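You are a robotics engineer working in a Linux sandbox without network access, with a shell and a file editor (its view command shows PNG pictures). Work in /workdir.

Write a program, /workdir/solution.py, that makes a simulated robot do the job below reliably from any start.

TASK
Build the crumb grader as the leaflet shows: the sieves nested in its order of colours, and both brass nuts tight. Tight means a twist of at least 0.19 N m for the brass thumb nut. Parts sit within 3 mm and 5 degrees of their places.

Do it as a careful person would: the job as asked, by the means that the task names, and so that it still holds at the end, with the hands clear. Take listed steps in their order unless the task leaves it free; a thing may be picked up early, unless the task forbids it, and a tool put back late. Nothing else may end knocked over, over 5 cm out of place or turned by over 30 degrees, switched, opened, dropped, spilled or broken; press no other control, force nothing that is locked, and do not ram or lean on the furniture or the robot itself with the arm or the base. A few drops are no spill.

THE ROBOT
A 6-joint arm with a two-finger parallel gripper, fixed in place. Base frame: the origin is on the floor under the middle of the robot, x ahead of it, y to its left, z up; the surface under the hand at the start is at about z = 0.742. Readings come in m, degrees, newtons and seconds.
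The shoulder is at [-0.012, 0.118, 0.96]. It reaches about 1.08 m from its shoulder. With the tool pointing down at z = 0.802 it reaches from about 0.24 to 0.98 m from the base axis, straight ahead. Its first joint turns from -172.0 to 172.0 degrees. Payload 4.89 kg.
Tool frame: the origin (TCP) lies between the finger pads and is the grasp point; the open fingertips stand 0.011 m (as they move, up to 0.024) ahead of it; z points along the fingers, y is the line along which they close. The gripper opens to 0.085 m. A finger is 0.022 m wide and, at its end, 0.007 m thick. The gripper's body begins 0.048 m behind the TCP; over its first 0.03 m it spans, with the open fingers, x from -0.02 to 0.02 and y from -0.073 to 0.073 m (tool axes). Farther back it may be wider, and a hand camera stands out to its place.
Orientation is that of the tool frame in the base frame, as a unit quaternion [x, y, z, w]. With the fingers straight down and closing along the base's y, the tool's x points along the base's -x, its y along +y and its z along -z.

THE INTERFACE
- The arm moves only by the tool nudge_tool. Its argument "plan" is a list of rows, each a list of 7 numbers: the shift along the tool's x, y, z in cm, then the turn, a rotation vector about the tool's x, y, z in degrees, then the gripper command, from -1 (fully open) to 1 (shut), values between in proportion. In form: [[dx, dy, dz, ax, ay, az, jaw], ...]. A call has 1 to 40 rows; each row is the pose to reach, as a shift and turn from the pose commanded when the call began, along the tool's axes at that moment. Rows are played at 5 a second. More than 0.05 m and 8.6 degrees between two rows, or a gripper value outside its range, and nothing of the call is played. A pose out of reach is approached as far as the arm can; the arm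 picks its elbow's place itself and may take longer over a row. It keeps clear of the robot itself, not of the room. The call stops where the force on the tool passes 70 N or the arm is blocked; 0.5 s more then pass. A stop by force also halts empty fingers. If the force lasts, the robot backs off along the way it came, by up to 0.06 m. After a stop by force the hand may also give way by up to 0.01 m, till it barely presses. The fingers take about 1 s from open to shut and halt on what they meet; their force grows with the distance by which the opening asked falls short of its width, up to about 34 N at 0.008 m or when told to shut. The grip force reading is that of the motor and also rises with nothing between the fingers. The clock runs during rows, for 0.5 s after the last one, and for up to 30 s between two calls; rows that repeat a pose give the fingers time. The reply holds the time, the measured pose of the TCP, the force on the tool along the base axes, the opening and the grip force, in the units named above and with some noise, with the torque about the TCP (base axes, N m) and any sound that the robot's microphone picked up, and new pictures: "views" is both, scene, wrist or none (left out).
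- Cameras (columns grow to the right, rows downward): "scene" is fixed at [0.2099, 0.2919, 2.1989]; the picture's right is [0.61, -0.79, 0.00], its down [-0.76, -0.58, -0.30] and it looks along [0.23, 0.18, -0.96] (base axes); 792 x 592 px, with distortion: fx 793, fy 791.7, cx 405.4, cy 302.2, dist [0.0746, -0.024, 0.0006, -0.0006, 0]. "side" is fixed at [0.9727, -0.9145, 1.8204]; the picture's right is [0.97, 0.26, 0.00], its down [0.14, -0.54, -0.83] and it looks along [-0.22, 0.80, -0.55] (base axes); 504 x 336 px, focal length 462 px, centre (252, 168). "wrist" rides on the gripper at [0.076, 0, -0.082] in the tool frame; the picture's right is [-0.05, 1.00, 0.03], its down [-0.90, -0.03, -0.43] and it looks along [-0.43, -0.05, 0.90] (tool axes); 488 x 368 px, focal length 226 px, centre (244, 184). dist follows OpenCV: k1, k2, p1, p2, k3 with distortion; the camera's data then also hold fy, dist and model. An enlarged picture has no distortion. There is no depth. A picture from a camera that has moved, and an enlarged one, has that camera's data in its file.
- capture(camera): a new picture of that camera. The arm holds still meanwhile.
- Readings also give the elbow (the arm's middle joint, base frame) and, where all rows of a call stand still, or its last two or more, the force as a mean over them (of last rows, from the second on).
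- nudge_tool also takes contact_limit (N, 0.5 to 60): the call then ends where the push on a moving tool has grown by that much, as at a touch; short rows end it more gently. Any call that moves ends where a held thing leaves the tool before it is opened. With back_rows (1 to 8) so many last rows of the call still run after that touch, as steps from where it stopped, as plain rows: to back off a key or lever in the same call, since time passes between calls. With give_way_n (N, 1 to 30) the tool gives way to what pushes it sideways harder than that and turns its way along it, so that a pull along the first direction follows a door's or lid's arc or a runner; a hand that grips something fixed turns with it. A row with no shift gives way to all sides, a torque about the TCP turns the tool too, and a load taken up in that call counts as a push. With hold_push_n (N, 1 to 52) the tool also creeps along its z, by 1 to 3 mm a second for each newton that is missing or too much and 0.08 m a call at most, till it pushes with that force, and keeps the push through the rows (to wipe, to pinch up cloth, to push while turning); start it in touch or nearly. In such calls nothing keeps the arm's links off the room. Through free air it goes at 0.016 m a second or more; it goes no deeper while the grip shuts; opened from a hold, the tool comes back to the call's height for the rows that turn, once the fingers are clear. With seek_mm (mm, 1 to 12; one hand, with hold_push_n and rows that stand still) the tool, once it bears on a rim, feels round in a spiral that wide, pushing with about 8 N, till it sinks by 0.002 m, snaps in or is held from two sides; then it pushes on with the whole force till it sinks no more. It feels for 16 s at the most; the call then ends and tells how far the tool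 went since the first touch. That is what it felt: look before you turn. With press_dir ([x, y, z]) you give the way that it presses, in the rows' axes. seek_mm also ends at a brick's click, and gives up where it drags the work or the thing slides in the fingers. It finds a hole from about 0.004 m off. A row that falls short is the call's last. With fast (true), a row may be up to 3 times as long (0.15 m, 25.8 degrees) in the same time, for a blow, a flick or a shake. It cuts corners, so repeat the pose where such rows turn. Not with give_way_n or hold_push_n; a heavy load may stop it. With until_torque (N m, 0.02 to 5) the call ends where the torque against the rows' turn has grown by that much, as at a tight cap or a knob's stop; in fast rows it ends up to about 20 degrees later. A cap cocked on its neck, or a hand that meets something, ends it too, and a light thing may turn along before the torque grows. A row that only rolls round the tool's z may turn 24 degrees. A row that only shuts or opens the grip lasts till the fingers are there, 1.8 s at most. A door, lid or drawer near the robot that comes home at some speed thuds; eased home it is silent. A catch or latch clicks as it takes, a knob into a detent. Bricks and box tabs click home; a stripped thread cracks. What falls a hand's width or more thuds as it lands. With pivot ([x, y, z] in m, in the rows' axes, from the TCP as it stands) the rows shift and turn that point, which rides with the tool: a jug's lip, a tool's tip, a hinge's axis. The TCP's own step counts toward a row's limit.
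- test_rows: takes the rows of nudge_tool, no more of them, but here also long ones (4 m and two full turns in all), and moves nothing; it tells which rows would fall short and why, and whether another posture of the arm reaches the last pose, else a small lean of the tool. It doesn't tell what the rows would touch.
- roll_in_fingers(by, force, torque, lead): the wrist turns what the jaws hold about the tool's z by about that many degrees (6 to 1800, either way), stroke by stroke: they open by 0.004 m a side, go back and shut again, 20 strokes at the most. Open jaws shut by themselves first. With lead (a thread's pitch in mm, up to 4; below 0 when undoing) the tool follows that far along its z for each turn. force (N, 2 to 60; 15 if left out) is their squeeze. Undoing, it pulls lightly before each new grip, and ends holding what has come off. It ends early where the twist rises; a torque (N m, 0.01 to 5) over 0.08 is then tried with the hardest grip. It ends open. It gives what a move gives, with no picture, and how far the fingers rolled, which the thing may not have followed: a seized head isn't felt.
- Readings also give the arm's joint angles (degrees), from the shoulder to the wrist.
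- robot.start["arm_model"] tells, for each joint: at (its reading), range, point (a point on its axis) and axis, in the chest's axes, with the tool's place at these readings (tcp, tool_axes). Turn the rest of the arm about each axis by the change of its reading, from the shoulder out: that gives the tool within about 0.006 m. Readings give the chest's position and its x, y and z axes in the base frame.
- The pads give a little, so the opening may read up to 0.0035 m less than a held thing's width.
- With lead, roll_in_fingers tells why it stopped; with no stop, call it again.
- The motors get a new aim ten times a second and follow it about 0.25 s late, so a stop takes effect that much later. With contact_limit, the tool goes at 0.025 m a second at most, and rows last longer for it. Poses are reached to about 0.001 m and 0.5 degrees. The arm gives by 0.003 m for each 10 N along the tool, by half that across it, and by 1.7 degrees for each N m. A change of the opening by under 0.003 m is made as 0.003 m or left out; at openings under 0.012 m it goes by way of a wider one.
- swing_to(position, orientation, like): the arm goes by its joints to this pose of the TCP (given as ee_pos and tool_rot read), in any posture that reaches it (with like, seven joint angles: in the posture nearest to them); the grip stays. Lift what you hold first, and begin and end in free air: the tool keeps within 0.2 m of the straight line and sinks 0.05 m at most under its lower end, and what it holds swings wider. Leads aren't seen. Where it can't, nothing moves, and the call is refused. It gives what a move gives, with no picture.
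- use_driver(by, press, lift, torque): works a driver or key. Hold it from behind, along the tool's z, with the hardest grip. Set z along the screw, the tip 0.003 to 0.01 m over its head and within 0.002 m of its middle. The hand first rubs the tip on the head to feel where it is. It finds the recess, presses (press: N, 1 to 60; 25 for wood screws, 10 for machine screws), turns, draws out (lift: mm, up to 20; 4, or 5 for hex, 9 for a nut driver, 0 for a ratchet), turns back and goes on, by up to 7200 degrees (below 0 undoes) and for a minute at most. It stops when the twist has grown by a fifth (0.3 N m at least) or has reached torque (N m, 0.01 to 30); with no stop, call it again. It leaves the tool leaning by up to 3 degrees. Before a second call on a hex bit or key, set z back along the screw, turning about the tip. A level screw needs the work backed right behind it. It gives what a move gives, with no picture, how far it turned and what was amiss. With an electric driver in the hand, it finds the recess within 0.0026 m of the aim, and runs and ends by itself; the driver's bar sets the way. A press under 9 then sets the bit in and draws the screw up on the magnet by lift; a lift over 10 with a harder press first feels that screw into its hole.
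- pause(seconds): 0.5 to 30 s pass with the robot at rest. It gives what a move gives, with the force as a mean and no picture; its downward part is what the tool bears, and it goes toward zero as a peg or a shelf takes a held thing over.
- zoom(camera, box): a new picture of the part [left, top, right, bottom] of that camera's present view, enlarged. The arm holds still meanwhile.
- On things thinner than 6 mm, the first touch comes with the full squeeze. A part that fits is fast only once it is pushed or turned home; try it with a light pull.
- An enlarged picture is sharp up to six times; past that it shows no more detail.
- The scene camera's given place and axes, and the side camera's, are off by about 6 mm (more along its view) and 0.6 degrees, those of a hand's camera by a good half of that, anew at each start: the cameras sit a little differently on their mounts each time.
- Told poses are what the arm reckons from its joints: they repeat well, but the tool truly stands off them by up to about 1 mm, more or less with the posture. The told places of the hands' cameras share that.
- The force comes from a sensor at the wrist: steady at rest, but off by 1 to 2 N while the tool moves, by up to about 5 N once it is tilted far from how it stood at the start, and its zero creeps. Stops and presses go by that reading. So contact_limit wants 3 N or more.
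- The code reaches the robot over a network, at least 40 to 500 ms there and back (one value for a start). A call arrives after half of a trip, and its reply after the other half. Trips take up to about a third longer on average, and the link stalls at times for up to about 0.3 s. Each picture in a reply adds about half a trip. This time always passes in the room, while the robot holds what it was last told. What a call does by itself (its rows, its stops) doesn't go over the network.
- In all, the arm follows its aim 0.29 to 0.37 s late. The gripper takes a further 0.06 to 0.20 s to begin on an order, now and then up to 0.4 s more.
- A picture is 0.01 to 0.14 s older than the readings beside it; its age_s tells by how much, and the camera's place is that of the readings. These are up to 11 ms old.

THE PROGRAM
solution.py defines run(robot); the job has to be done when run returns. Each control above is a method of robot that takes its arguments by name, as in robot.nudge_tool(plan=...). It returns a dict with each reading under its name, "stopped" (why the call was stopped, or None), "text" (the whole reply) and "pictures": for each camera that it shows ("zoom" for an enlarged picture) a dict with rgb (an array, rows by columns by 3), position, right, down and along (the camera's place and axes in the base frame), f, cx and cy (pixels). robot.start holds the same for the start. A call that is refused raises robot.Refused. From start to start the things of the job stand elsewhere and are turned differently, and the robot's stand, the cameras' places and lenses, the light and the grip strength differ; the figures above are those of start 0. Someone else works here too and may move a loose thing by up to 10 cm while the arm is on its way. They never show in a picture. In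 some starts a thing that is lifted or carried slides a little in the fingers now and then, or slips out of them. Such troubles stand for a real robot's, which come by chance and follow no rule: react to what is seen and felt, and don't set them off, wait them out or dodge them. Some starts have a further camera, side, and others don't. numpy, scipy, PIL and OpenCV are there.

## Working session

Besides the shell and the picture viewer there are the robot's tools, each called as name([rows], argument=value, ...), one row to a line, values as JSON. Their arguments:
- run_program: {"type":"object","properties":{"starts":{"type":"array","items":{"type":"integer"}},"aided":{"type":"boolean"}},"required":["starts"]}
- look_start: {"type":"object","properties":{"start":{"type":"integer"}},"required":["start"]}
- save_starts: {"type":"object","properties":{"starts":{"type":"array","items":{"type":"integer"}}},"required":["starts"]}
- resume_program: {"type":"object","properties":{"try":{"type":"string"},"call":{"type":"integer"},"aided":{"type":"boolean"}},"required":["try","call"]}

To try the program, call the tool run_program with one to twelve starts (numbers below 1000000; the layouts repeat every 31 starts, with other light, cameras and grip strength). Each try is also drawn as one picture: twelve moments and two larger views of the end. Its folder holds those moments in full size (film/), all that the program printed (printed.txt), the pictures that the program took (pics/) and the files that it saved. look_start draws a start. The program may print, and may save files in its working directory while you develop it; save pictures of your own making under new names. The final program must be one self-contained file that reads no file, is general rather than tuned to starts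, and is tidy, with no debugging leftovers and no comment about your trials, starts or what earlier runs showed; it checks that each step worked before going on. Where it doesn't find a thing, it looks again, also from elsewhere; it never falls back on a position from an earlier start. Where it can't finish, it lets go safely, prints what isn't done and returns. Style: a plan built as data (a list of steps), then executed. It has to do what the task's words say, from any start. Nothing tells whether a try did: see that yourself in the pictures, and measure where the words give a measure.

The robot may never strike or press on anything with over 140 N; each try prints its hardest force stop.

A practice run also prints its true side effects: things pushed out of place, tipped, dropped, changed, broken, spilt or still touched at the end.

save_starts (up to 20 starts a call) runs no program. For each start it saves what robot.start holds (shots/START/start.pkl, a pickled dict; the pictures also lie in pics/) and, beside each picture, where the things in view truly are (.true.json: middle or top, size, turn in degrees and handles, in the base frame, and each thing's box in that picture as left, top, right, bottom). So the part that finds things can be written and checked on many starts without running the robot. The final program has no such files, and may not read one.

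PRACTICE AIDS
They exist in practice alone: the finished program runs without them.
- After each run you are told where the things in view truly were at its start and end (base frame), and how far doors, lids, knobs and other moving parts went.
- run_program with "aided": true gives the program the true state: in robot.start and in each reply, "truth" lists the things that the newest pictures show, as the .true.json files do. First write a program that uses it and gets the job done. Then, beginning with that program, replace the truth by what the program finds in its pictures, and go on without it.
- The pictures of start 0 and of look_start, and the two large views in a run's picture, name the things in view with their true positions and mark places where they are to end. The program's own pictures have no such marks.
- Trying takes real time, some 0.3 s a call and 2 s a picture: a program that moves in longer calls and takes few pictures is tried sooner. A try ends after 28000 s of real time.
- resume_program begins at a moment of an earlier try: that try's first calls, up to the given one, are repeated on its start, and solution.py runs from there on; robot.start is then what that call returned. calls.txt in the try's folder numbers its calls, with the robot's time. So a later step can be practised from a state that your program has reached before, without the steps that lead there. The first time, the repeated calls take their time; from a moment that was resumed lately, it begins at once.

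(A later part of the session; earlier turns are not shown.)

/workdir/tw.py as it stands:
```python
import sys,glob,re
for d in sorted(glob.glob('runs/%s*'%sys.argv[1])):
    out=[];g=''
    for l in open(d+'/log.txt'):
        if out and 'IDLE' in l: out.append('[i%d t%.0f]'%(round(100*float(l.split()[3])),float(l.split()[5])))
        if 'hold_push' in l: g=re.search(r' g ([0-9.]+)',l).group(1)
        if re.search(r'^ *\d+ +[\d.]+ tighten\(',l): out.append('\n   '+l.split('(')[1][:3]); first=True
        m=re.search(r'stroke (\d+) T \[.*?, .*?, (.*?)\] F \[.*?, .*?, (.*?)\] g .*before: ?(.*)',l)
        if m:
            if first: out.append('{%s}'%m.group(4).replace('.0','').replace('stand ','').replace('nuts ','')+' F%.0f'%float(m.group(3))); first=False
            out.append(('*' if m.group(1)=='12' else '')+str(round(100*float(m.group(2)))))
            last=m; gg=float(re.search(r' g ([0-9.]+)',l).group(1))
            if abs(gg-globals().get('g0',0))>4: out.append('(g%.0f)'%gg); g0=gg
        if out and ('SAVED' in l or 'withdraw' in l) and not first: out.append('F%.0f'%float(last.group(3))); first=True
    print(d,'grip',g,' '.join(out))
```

```bash
cd /workdir && python3 tw.py 049 | sed 's/{} //; s/runs.049_//' | cut -c1-150
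```

```text
start620016 grip 92.0 
   sec [i-1 t0] F18 9 (g25) 14 14 17 22 29 27 (g53) 29 39 33 56 F19 
   fir [i0 t0] F13 32 (g22) 38 (g60) 43 F11 
   sec [i-1 t0] F17 31 (g24) 65 (g56) F15
start620017 grip 60.6 
   sec [i0 t0] F12 3 (g17) 6 9 10 10 16 19 (g29) 23 27 29 (g59) 30 39 33 33 47 45 F7 
   fir [i1 t0] F10 17 (g18) 11 29 41 (g35) 37 (g59) F9 
   sec [i1 t0] F14 36 (g15) 60 (g29) F14
start620018 grip 58.5 
   sec [i1 t0] F8 -2 (g18) 18 25 24 (g34) 30 31 35 35 40 (g57) 41 F5 
   fir [i1 t0] F5 3 (g17) 13 14 18 25 (g34) 25 33 33 39 71 (g59) F2 
   sec [i2 t1] F4 20 (g17) 21 10 22 35 (g36) 21 42 (g32) 62 (g58) F-1
start620019 grip 80.8 
   sec [i-2 t0] F14 15 (g46) 18 24 25 22 31 32 38 39 F17 
   fir [i0 t0] F12 10 (g20) 19 23 25 (g46) 40 38 F10 
   sec [i-1 t0] F16 62 F16
start620020 grip 59.4 
   sec [i-2 t0] F6 10 (g16) 11 15 16 (g35) 19 23 29 28 32 34 (g58) 39 F7 
   fir [i0 t0] F5 13 (g20) 9 13 15 7 10 (g16) 30 (g34) 34 37 (g58) 42 F-0 
   sec [i-2 t0] F4 3 (g16) 13 11 7 19 36 (g35) 52 (g59) F-0
start620021 grip 43.0 
   sec [i-1 t0] F11 5 (g17) 7 9 9 15 16 (g25) 22 23 (g42) 30 33 35 42 F8 
   fir [i-2 t0] F7 21 (g20) 14 2 32 42 (g41) 46 F2 
   sec [i-1 t0] F6 12 (g19) 2 18 18 6 29 46 (g42) 39 F1
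start620022 grip 59.8 
   sec [i-1 t0] F17 8 (g17) 12 13 13 12 3 12 20 (g28) 21 23 21 (g58) 29 22 24 28 41 31 39 44 F15 
   fir [i0 t0] F8 -2 (g16) 16 9 -3 22 (g28) 22 26 32 31 (g58) 38 30 52 52 F2 
   sec [i-2 t1] F16 22 (g18) 27 (g31) 12 36 70 (g57) F16
start620023 grip 66.2 
   sec [i1 t0] F17 16 (g23) 20 26 15 24 (g50) 34 (g40) 38 40 F13 
   fir [i1 t0] F18 34 (g22) 41 (g40) 53 F16 
   sec [i2 t0] F20 21 (g19) 12 36 49 (g41) 63 (g64) F26
start620024 grip 43.9 
   sec [i-1 t1] F10 6 (g20) 19 22 26 (g26) 27 31 (g42) 30 37 41 F9 
   fir [i-2 t1] F16 18 (g21) 22 29 (g26) 23 (g43) 23 38 36 F14 
   sec [i0 t0] F14 50 (g21) 53 (g43) F15
start620027 grip 41.6 
   sec [i-1 t0] F12 8 (g19) 10 15 19 18 (g24) 24 25 (g41) 25 32 34 40 F10 
   fir [i-2 t0] F11 12 (g18) 6 27 33 (g41) 38 F7 
   sec [i-1 t1] F11 12 (g20) 30 43 (g41) 43 F10
start620028 grip 87.5 
   sec [i-1 t0] F14 9 (g19) 13 16 18 21 (g50) 21 22 32 36 32 34 52 F15 
   fir [i0 t0] F14 38 40 F13 
   sec [i2 t0] F16 87 F16
start620029 grip 94.8 
   sec [i0 t0] F12 7 (g24) 20 20 22 28 29 (g54) 38 38 F9 
   fir [i0 t0] F13 6 (g24) 14 18 21 26 33 (g53) 34 31 42 42 F12 
   sec [i1 t1] F13 18 (g23) 31 53 (g53) 59 F14
```

```bash
cd /workdir && cat build.sh && ./build.sh && wc -l solution.py && python -c "import ast;ast.parse(open('solution.py').read())" && grep -n "open(\|imwrite\|pickle\|truth\|debug\|DEBUG\|\.save(" solution.py
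```

```text
#!/bin/bash
# build.sh [dev [resume.py]]
cd /workdir; cat src/*.py > solution.py
if [ "$1" = dev ]; then python3 - <<'PY'
d=open('/workdir/dbg.py').read().replace("exec(open('/workdir/dbg_hooks.py').read())",open('/workdir/dbg_hooks.py').read())
open('/workdir/solution.py','a').write(d)
PY
[ -n "$2" ] && cat $2 >> solution.py
else python3 -c "s=open('/workdir/solution.py').read().rstrip()+'\n';open('/workdir/solution.py','w').write(s)"; fi
python3 -m py_compile solution.py && wc -l solution.py
1878 solution.py
1878 solution.py
```

```bash
cd /workdir && sed -n 1,520p solution.py
```

```text
"""Builds the crumb grader: pan, four sieves in the leaflet's order, lid, clamp bar and two tight nuts."""
import contextlib
import copy
import heapq
import itertools
from dataclasses import dataclass

import cv2
import numpy as np
from scipy.optimize import least_squares
from scipy.spatial.transform import Rotation

UP = np.array([0.0, 0.0, 1.0])
TABLE_HEIGHT = 0.742  # as the task gives it; measured before anything is touched
TIGHT = 0.19  # N m
LIFT = 0.045


class Trouble(Exception):
    """A step did not work out."""


# ---------------------------------------------------------------- frames (4 x 4 matrices)

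def frame(place=(0, 0, 0), turn=(0, 0, 0)):
    """The frame at a place, turned by a rotation vector in degrees."""
    out = np.eye(4)
    out[:3, :3] = cv2.Rodrigues(np.radians(np.asarray(turn, float)))[0]
    out[:3, 3] = place
    return out


def scaled(size):
    return np.diag([size, size, size, 1.0])


def inverse(pose):
    out = np.eye(4)
    out[:3, :3] = pose[:3, :3].T
    out[:3, 3] = -pose[:3, :3].T @ pose[:3, 3]
    return out


def carry(pose, points):
    """Points given in a frame (or in each of a stack of frames), in that frame's parent."""
    origin = pose[:3, 3] if pose.ndim == 2 else pose[:, None, :3, 3]
    return np.asarray(points, float) @ np.swapaxes(pose[..., :3, :3], -1, -2) + origin


def shifted(pose, by):
    out = pose.copy()
    out[:3, 3] += by
    return out


def turn_of(pose):
    return Rotation.from_matrix(pose[:3, :3]).as_rotvec(degrees=True)


def norm(vector):
    return np.linalg.norm(vector, axis=-1)


def unit(vector):
    return vector / np.maximum(norm(vector), 1e-12)[..., None]


def heading(vector):
    return np.degrees(np.arctan2(vector[1], vector[0]))


def angle_between(a, b):
    return np.degrees(np.arccos(np.clip(unit(a) @ unit(b), -1, 1)))


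def pointing_down(place, yaw, lean=0.0, tip=0.0):
    """A tool pose with x toward the heading yaw, then leant about its y and tipped about its x."""
    return frame(place, (0, 0, yaw)) @ frame(turn=(180, 0, 0)) @ frame(turn=(0, lean, 0)) @ frame(turn=(tip, 0, 0))


def between(start, end, step=0.02, swing=6.0):
    """Poses on the straight way from start (left out) to end."""
    change = inverse(start) @ end
    shift, turn = change[:3, 3], turn_of(change)
    count = int(max(1, np.ceil(norm(shift) / step), np.ceil(norm(turn) / swing)))
    return [start @ frame(shift * k / count, turn * k / count) for k in range(1, count + 1)]


# ---------------------------------------------------------------- the arm's kinematics

class Arm:
    """Closed-form kinematics, elbow up. Joints: base, shoulder, elbow, three of the wrist (degrees)."""

    def __init__(self, start):
        model = start["arm_model"]
        base, shoulder, _, elbow, wrist, cross, flange = np.array(model["point"])
        sideways = np.array(model["axis"][1])
        self.base = base + start["chest position"]
        self.shoulder_side = (shoulder - base) @ sideways
        self.elbow_side = (elbow - base) @ sideways
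        self.tool_side = (cross - base) @ sideways
        self.upper = norm(elbow - base - self.elbow_side * sideways)
        self.fore = norm(wrist - elbow)
        self.ahead = abs((flange - cross) @ model["axis"][5])
        self.hand = (model["tcp"] - cross) @ model["axis"][6]
        self.limits = np.delete(np.array(model["range"]), 2, axis=0) + [4, -4]
        self.limits[2] = 14, 148
        self.limits[4] = 35, 145

    def joints(self, pose):
        """The joint angles for a tool pose, or None where it is out of reach."""
        centre = pose[:3, 3] - self.hand * pose[:3, 2] - self.base
        radius = norm(centre[:2])
        if radius < 0.27:
            return None
        swing = np.arctan2(centre[1], centre[0]) - np.arcsin(self.tool_side / radius)
        plane = np.array([[np.cos(swing), np.sin(swing), 0], [-np.sin(swing), np.cos(swing), 0], UP])
        x, y, z = (plane @ pose[:3, :3]).T
        link = unit(np.array([-z[2], 0, z[0]]))
        out, _, high = plane @ centre - self.ahead * link
        bend = (out ** 2 + high ** 2 - self.upper ** 2 - self.fore ** 2) / (2 * self.upper * self.fore)
        if abs(bend) > 1:
            return None
        elbow = np.arccos(bend)
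        shoulder = np.arctan2(out, high) - np.arctan2(self.fore * np.sin(elbow), self.upper + self.fore * bend)
        pitch = np.arctan2(-link[2], link[0])
        angles = np.degrees([swing, shoulder, elbow, shoulder + elbow - pitch,
                             np.arccos(np.clip(z[1], -1, 1)), np.arctan2(y @ link, -x @ link)])
        return angles if np.all((angles > self.limits[:, 0]) & (angles < self.limits[:, 1])) else None

    def chain(self, angles):
        """The tool pose and the corners of the arm's links for these joint angles."""
        swing, shoulder, elbow, wrist, side, roll = np.radians(angles)
        out, across = np.array([np.cos(swing), np.sin(swing), 0]), np.array([-np.sin(swing), np.cos(swing), 0])
        pitch = shoulder + elbow - wrist
        upper = self.base + self.upper * (np.sin(shoulder) * out + np.cos(shoulder) * UP)
        fore = upper + self.fore * (np.sin(shoulder + elbow) * out + np.cos(shoulder + elbow) * UP)
        link = np.cos(pitch) * out - np.sin(pitch) * UP
        under = -np.sin(pitch) * out - np.cos(pitch) * UP
        z = np.sin(side) * under + np.cos(side) * across
        y = np.sin(side) * across - np.cos(side) * under
        centre = fore + self.tool_side * across + self.ahead * link
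        pose = np.eye(4)
        pose[:3] = np.c_[np.sin(roll) * y - np.cos(roll) * link, np.cos(roll) * y + np.sin(roll) * link,
                         z, centre + self.hand * z]
        return pose, [upper + self.shoulder_side * across, upper + self.elbow_side * across,
                      fore + self.elbow_side * across, fore + self.tool_side * across, centre]


# ---------------------------------------------------------------- pictures, and fitting shapes to their edges

def camera_pose(picture):
    pose = np.eye(4)
    left, _, right = np.linalg.svd(np.c_[picture["right"], picture["down"], picture["along"]])
    pose[:3] = np.c_[left @ right, picture["position"]]
    return pose


def sample(image, pixels):
    """Bilinear values of an image at an array of (column, row) pairs."""
    flat = np.asarray(pixels, np.float32).reshape(-1, 2)
    padded = np.pad(flat, ((0, -len(flat) % 512 or 512), (0, 0))).reshape(-1, 512, 2)
    values = cv2.remap(image, padded, None, cv2.INTER_LINEAR, borderMode=cv2.BORDER_REPLICATE)
    return values.reshape(-1, *image.shape[2:])[:len(flat)].reshape(*np.shape(pixels)[:-1], *image.shape[2:])


class View:
    """A picture with its camera. Screens are (pose, solids) pairs that hide what lies behind them."""

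    def __init__(self, picture, screens=()):
        self.rgb = picture["rgb"]
        self.pose = camera_pose(picture)
        self.focal = np.array([picture["f"], picture.get("fy", picture["f"])])
        self.centre = np.array([picture["cx"], picture["cy"]]) - 0.5
        self.distortion = picture.get("dist")
        self.size = np.array(self.rgb.shape[1::-1])
        self.screens = list(screens)
        self.tone = cv2.GaussianBlur(np.log(self.rgb.astype(np.float32) + 60), (0, 0), 0.7)

    @property
    def eye(self):
        return self.pose[:3, 3]

    def distort(self, flat):
        if self.distortion is None:
            return flat
        k1, k2, p1, p2, k3 = self.distortion
        x, y = flat[..., 0], flat[..., 1]
        r = np.minimum(x * x + y * y, 1.6)
        skew = np.stack([2 * p1 * x * y + p2 * (r + 2 * x * x), p1 * (r + 2 * y * y) + 2 * p2 * x * y], -1)
        return flat * (1 + r * (k1 + r * (k2 + r * k3)))[..., None] + skew

    def project(self, points):
        local = (points - self.eye) @ self.pose[:3, :3]
        return self.distort(local[..., :2] / np.maximum(local[..., 2:], 1e-3)) * self.focal + self.centre

    def rays(self, pixels):
        seen = flat = (np.asarray(pixels, float) - self.centre) / self.focal
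        for _ in range(8):
            flat = flat + seen - self.distort(flat)
        return unit(flat @ self.pose[:3, :2].T + self.pose[:3, 2])

    def at_height(self, pixels, height):
        rays = self.rays(pixels)
        return self.eye + rays * (height - self.eye[2]) / np.minimum(rays[..., 2:], -0.05)

    def shows(self, points, border=2):
        pixels = self.project(points)
        shown = np.all((pixels > border) & (pixels < self.size - 1 - border), axis=-1)
        for pose, solids in self.screens:
            back = inverse(pose)
            shown &= ~hidden(solids, carry(back, points), carry(back, self.eye))
        return shown

    def pixel_size(self, point):
        return (point - self.eye) @ self.pose[:3, 2] / self.focal[0]


@dataclass
class Tube:
    """An upright cylinder, hollow up to the radius inner."""
    outer: float
    low: float
    high: float
    inner: float = 0.0
    x: float = 0.0

    def crosses(self, points, way):
        rise = np.where(abs(way[..., 2]) < 1e-9, 1e-9, way[..., 2])
        ends = (self.low - points[..., 2]) / rise, (self.high - points[..., 2]) / rise
        first, last = np.maximum(np.minimum(*ends), 0), np.minimum(np.maximum(*ends), 1)
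        flat, run = points[..., :2] - [self.x, 0], way[..., :2]
        nearest = np.clip(-np.sum(flat * run, -1) / np.maximum(np.sum(run * run, -1), 1e-12), first, last)
        near, entry, leave = (norm(flat + run * t[..., None]) for t in (nearest, first, last))
        return (first < last) & (near < self.outer) & (np.maximum(entry, leave) > self.inner)

    def distance(self, points):
        radius = np.hypot(points[..., 0] - self.x, points[..., 1])
        side = np.maximum(radius - self.outer, self.inner - radius) if self.inner else radius - self.outer
        over = np.maximum(points[..., 2] - self.high, self.low - points[..., 2])
        return np.hypot(np.maximum(side, 0), np.maximum(over, 0)) + np.minimum(np.maximum(side, over), 0)


@dataclass
class Box:
    low: tuple
    high: tuple

    def crosses(self, points, way):
        way = np.where(abs(way) < 1e-9, 1e-9, way)
        ends = (self.low - points) / way, (self.high - points) / way
        return np.maximum(np.minimum(*ends).max(-1), 0) < np.minimum(np.maximum(*ends).min(-1), 1)

    def distance(self, points):
        over = np.maximum(self.low - points, points - self.high)
        return norm(np.maximum(over, 0)) + np.minimum(over.max(-1), 0)


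@dataclass
class Shifted:
    solid: object
    by: np.ndarray

    def crosses(self, points, way):
        return self.solid.crosses(points - self.by, way)


def rod(start, end, radius):
    """A cylinder round the line between two points and a radius beyond each, as a (pose, solids) pair."""
    axis = unit(end - start)
    across = unit(np.cross(axis, np.eye(3)[np.argmin(abs(axis))]))
    pose = np.eye(4)
    pose[:3] = np.c_[across, np.cross(axis, across), axis, start]
    return pose, [Tube(radius, -radius, norm(end - start) + radius)]


def hidden(solids, points, eye):
    way = eye - points
    out = np.zeros(points.shape[:-1], bool)
    for solid in solids:
        out |= solid.crosses(points, way)
    return out


# An edge sample is a row: place (3), direction (3), outward side (3), shade, weight. Shade is +1 where the
# outward side looks lighter, -1 where it looks darker and 0 where either may be.

def edge_rows(places, directions, outward, shade=0, weight=1.0):
    rows = np.empty((len(places), 11))
    rows[:, :3], rows[:, 3:6], rows[:, 6:9], rows[:, 9], rows[:, 10] = places, directions, outward, shade, weight
    return rows


def in_outline(rows, eye, face):
    """Those samples of the edge of a top (face +1) or bottom (face -1) that lie on the thing's outline."""
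    way = eye - rows[:, :3]
    return rows[(np.sum(way * rows[:, 6:9], 1) > 0) != (way[:, 2] * face > 0)]


def circle(radius, height, x=0.0, hole=False, count=72, **look):
    turn = (np.arange(count) + 0.5) * 2 * np.pi / count
    spoke = np.c_[np.cos(turn), np.sin(turn), 0 * turn]
    return edge_rows(spoke * radius + [x, 0, height], np.cross(UP, spoke), -spoke if hole else spoke, **look)


def rectangle(half_length, half_width, height, spacing=0.005, **look):
    sides = []
    for sign, (half, off, along, across) in itertools.product(
            (1, -1), ((half_length, half_width, *np.eye(3)[:2]), (half_width, half_length, *np.eye(3)[1::-1]))):
        steps = np.linspace(0.003 - half, half - 0.003, int(2 * round(half, 2) / spacing))
        places = steps[:, None] * along + sign * off * across + height * UP
        sides.append(edge_rows(places, along, sign * across, **look))
    return np.vstack(sides)


def flanks(radius, low, high, eye, x=0.0, count=10, **look):
    """The two outline sides of an upright cylinder."""
    way = eye[:2] - [x, 0]
    spread = np.arccos(radius / max(norm(way), radius))
    sides = []
    for turn in np.arctan2(way[1], way[0]) + np.array([spread, -spread]):
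        spoke = np.array([np.cos(turn), np.sin(turn), 0])
        places = spoke * radius + [x, 0, 0] + np.linspace(low, high, count)[:, None] * UP
        sides.append(edge_rows(places, UP, spoke, **look))
    return np.vstack(sides)[:2 * count if norm(way) > 2 * radius else 0]


def visible_edges(view, shape, pose):
    """The edge samples of a shape that the view shows. The pose may hold a scale."""
    eye = np.linalg.solve(pose, np.r_[view.eye, 1])[:3]
    rows = shape.edges(eye)
    clear = rows[:, :3] + 0.0003 * rows[:, 6:9] + 0.0006 * unit(eye - rows[:, :3])
    return rows[~hidden(shape.solids, clear, eye) & view.shows(carry(pose, rows[:, :3]))]


def edge_pixels(view, rows, pose):
    """Where edge samples fall in the view, and their normals there, toward the outward side."""
    pixels, along, outward = (view.project(carry(pose, rows[:, :3] + 1e-4 * step))
                              for step in (0, rows[:, 3:6], rows[:, 6:9]))
    normals = unit(along - pixels)[..., ::-1] * [1, -1]
    return pixels, normals * np.where(np.sum(normals * (outward - pixels), -1, keepdims=True) < 0, -1, 1)


def edge_strength(change, shade):
    """How strong a change of colour is as an edge of the given shade."""
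    return norm(change) * (change.sum(-1) * shade >= 0)


def find_edges(view, rows, pose, reach):
    """For each sample the strongest near edge along its normal: pixel, normal and weight (0 for none)."""
    pixels, normals = edge_pixels(view, rows, pose)
    offsets = np.arange(-np.ceil(reach) - 1.5, np.ceil(reach) + 1.6, 0.5)
    line = pixels[:, None] + offsets[:, None] * normals[:, None]
    beside = (normals[:, ::-1] * [1, -1])[:, None]
    tones = sum(sample(view.tone, line + step * beside) for step in (-1.5, 0, 1.5)) / 3
    strength = edge_strength(tones[:, 2:] - tones[:, :-2], rows[:, 9:10])
    before, middle, after = strength[:, :-2], strength[:, 1:-1], strength[:, 2:]
    peaks = np.where((middle >= before) & (middle >= after), middle, 0)
    best = np.argmax(np.minimum(peaks, 0.06 + 0.2 * peaks) * np.exp(-1.5 * (offsets[2:-2] / reach) ** 2), axis=1)
    before, middle, after = (values[np.arange(len(rows)), best] for values in (before, peaks, after))
    crest = 0.25 * (after - before) / np.maximum(2 * middle - before - after, 1e-6)
    offset = offsets[2:-2][best] + np.clip(crest, -0.3, 0.3)
    return pixels + offset[:, None] * normals, normals, np.clip((middle - 0.012) / 0.03, 0, 1) * rows[:, 10]


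def fit_edges(views, shape, arrange, values, leeway, reaches=(6, 4, 2.5, 2)):
    """Changes the values, by about their leeway at most, till the shape's edges lie on those in the views.

    arrange(values) gives the shape's pose for each view. Returns the values and the share of edges that fit.
    """
    first = values = np.array(values, float)
    share = 0.0
    for reach in reaches:
        found = []
        for view, pose in zip(views, arrange(values)):
            rows = visible_edges(view, shape, pose)
            found.append((view, rows, *find_edges(view, rows, pose, reach)))
        expected = sum(rows[:, 10].sum() for _, rows, *_ in found)
        if expected < 10:
            return values, 0.0
        weights = np.concatenate([entry[-1] for entry in found])

        def misses(trial):
            return np.concatenate([np.sum((view.project(carry(pose, rows[:, :3])) - pixels) * normals, 1)
                                   for (view, rows, pixels, normals, _), pose in zip(found, arrange(trial))])

        steps = 1e-3 * np.array(leeway, float)
        miss = misses(values)
        slopes = np.array([(misses(values + step) - miss) * 1e3 for step in np.diag(steps)]).T
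        for softness in reach * np.array([1, 0.5, 0.25, 0.25]):
            trust = slopes.T * (weights / (1 + (miss / softness) ** 2))
            values = values - leeway * np.linalg.solve(trust @ slopes + np.eye(len(values)),
                                                       trust @ miss + (values - first) / leeway)
            miss = misses(values)
        share = np.sum(weights * (abs(miss) < 1.2)) / expected
    return values, share


# ---------------------------------------------------------------- searching pictures for shapes and colours

def edge_scores(view, shape, pose, trials, blur):
    """For trial poses round a pose, how much of the view's edges lies under the shape's own."""
    rows = visible_edges(view, shape, pose)
    if len(rows) < 10:
        return np.zeros(len(trials))
    blur = max(blur / view.pixel_size(carry(pose, rows[:, :3].mean(0))), 0.7)
    tone = cv2.GaussianBlur(view.tone, (0, 0), blur)
    scores = []
    for batch in np.array_split(np.array(trials), 1 + len(trials) // 500):
        pixels, normals = edge_pixels(view, rows, batch)
        across, along = (sample(tone, pixels + blur * way) - sample(tone, pixels - blur * way)
                         for way in (normals, normals[..., ::-1] * [1, -1]))
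        strength = np.maximum(edge_strength(across, rows[:, 9]) - norm(along), 0)
        scores.extend(strength / (strength + 0.06) @ rows[:, 10])
    return np.array(scores) / rows[:, 10].sum()


def best_pose(view, shape, pose, trials, blur):
    scores = edge_scores(view, shape, pose, trials, blur)
    return trials[scores.argmax()] if scores.any() else pose


def spread(half, step):
    return np.arange(-round(half / step), round(half / step) + 1) * step


def scan(view, shape, centre, half, count):
    """Level poses, within half of the centre, where the view has edges like the shape's outline; best first."""
    cell, outline = shape.cell, shape.outline
    margin = int(norm(outline[:, :2]).max() / cell) + 2
    steps = spread(half + margin * cell, cell)
    grid = np.stack([*np.meshgrid(steps, steps), np.full((len(steps),) * 2, outline[0, 2])], -1) + centre
    blur = 0.35 * cell / max(view.pixel_size(centre), 1e-4)
    top = sample(cv2.GaussianBlur(view.tone, (0, 0), blur), view.project(grid))
    shown = cv2.resize(view.shows(grid[::3, ::3]).astype(np.float32), top.shape[:2]) > 0.99
    by_x, by_y = (cv2.Sobel(top, -1, *order, scale=0.25) for order in ((1, 0), (0, 1)))
    changes = [by_x * float(np.cos(turn)) + by_y * float(np.sin(turn)) for turn in np.arange(12) * np.pi / 12]
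    sizes = [np.sqrt(cv2.transform(change * change, np.ones((1, 3)))) for change in changes]
    evidence = {}
    for way, change in enumerate(changes):
        strength = np.maximum(sizes[way] - 1.5 * sizes[way - 6] - 0.015, 0)
        lighter = cv2.transform(change, np.ones((1, 3)))
        for shade in {sign * value for value in outline[:, 9] for sign in (1, -1)}:
            votes = cv2.dilate(strength / (strength + 0.08) * (lighter * shade >= 0), np.ones((3, 3)))
            evidence[way, shade] = np.where(shown, votes, np.float32(0.2))
    side = len(steps) - 2 * margin
    best, best_yaw = np.zeros((side, side), np.float32), np.zeros((side, side))
    for yaw in shape.yaws:
        turned = frame(turn=(0, 0, yaw))
        score = np.zeros_like(best)
        for place, outward, shade in zip(carry(turned, outline[:, :3]), carry(turned, outline[:, 6:9]), outline[:, 9]):
            flip, way = divmod(round(heading(outward) / 15) % 24, 12)
            column, row = np.round(place[:2] / cell).astype(int) + margin
            score += evidence[way, -shade if flip else shade][row:row + side, column:column + side]
        best_yaw[score > best] = yaw
        best = np.maximum(best, score)
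    best = cv2.GaussianBlur(best, (0, 0), 0.8) / len(outline)
    poses = []
    while len(poses) < count and best.max() > 0.22:
        row, column = np.unravel_index(np.argmax(best), best.shape)
        poses.append(frame(centre + [steps[column + margin], steps[row + margin], 0], (0, 0, best_yaw[row, column])))
        cv2.circle(best, (int(column), int(row)), max(margin // 3, 4), 0, -1)
    return poses


def fit_level(view, shape, pose, stretch=0.0):
    """Refines the place and heading of a thing that stands level; also gives the share of edges that fit.

    The stretch is the share by which it may look larger or smaller than its shape says.
    """
    step = max(0.0007, 0.7 * view.pixel_size(pose[:3, 3]))
    shifts, turns = spread(6 * step, step), (spread(3, 1) if len(shape.yaws) > 1 else [0])
    for size_step in (0.015, 1)[stretch == 0:]:
        trials = [pose @ frame((x, y, 0), (0, 0, turn)) @ scaled(size) for x in shifts for y in shifts
                  for size in 1 + spread(stretch, size_step) for turn in (turns if size_step == 1 else [0])]
        pose = best_pose(view, shape, pose, trials, 0.6 * step)

    def arrange(values):
        return [pose @ frame((*values[:2], 0), (0, 0, values[2])) @ scaled(1 + values[3])]

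    values, share = fit_edges([view], shape, arrange, np.zeros(4), [0.003, 0.003, 2, stretch + 1e-5], (3, 2, 2))
    pose = arrange(values)[0]
    return pose @ scaled(1 / norm(pose[:3, 0])), share


def fit_loose(view, shape, pose, pivot, leeway, search, scopes=(0.4, 1, 1), count=2000):
    """Fits a part that may have shifted and turned (six values, in the pivot's frame): (pose, share)."""
    local = inverse(pivot) @ pose

    def arrange(values):
        return [pivot @ frame(values[:3], values[3:]) @ local]

    best = fit_edges([view], shape, arrange, np.zeros(6), leeway)
    chance = np.random.default_rng(0)
    for scope in scopes:
        if best[1] > 0.8:
            break
        values = np.zeros(6)
        for shrink, blur in ((1, 0.0016), (0.4, 0.001), (0.15, 0.0005)):
            trials = values + chance.uniform(-1, 1, (count, 6)) * search * scope * shrink
            poses = [arrange(trial)[0] for trial in trials]
            values = trials[edge_scores(view, shape, arrange(values)[0], poses, blur).argmax()]
        best = max(best, fit_edges([view], shape, arrange, values, leeway), key=lambda fit: fit[1])
    return arrange(best[0])[0], best[1]


def resting(shape, turned):
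    """The pose of a part that is turned so and lies on the level of the origin, its middle over the origin."""
    pose = shifted(turned, -carry(turned, shape.height / 2 * UP))
    return shifted(pose, -np.min(carry(pose, shape.hull[:, :3])[:, 2] - shape.hull[:, 3]) * UP)


def fit_fallen(view, shape, level):
    """Fits a part that lies about a level pose, tilted each way in which it can come to rest: (support, pose) pairs."""
    step = 0.001 + shape.radius / 25
    play, shifts = np.array([step, step, 0.004, 8, 8, 6]), spread(5 * step, step)
    for tilt in shape.tilts:
        guesses = []
        for bearing in range(0, 360, 15 if tilt > 40 else 30) if tilt % 180 else [0]:
            pose = level @ resting(shape, frame(turn=tilt * frame(turn=(0, 0, bearing))[:3, 0]))
```

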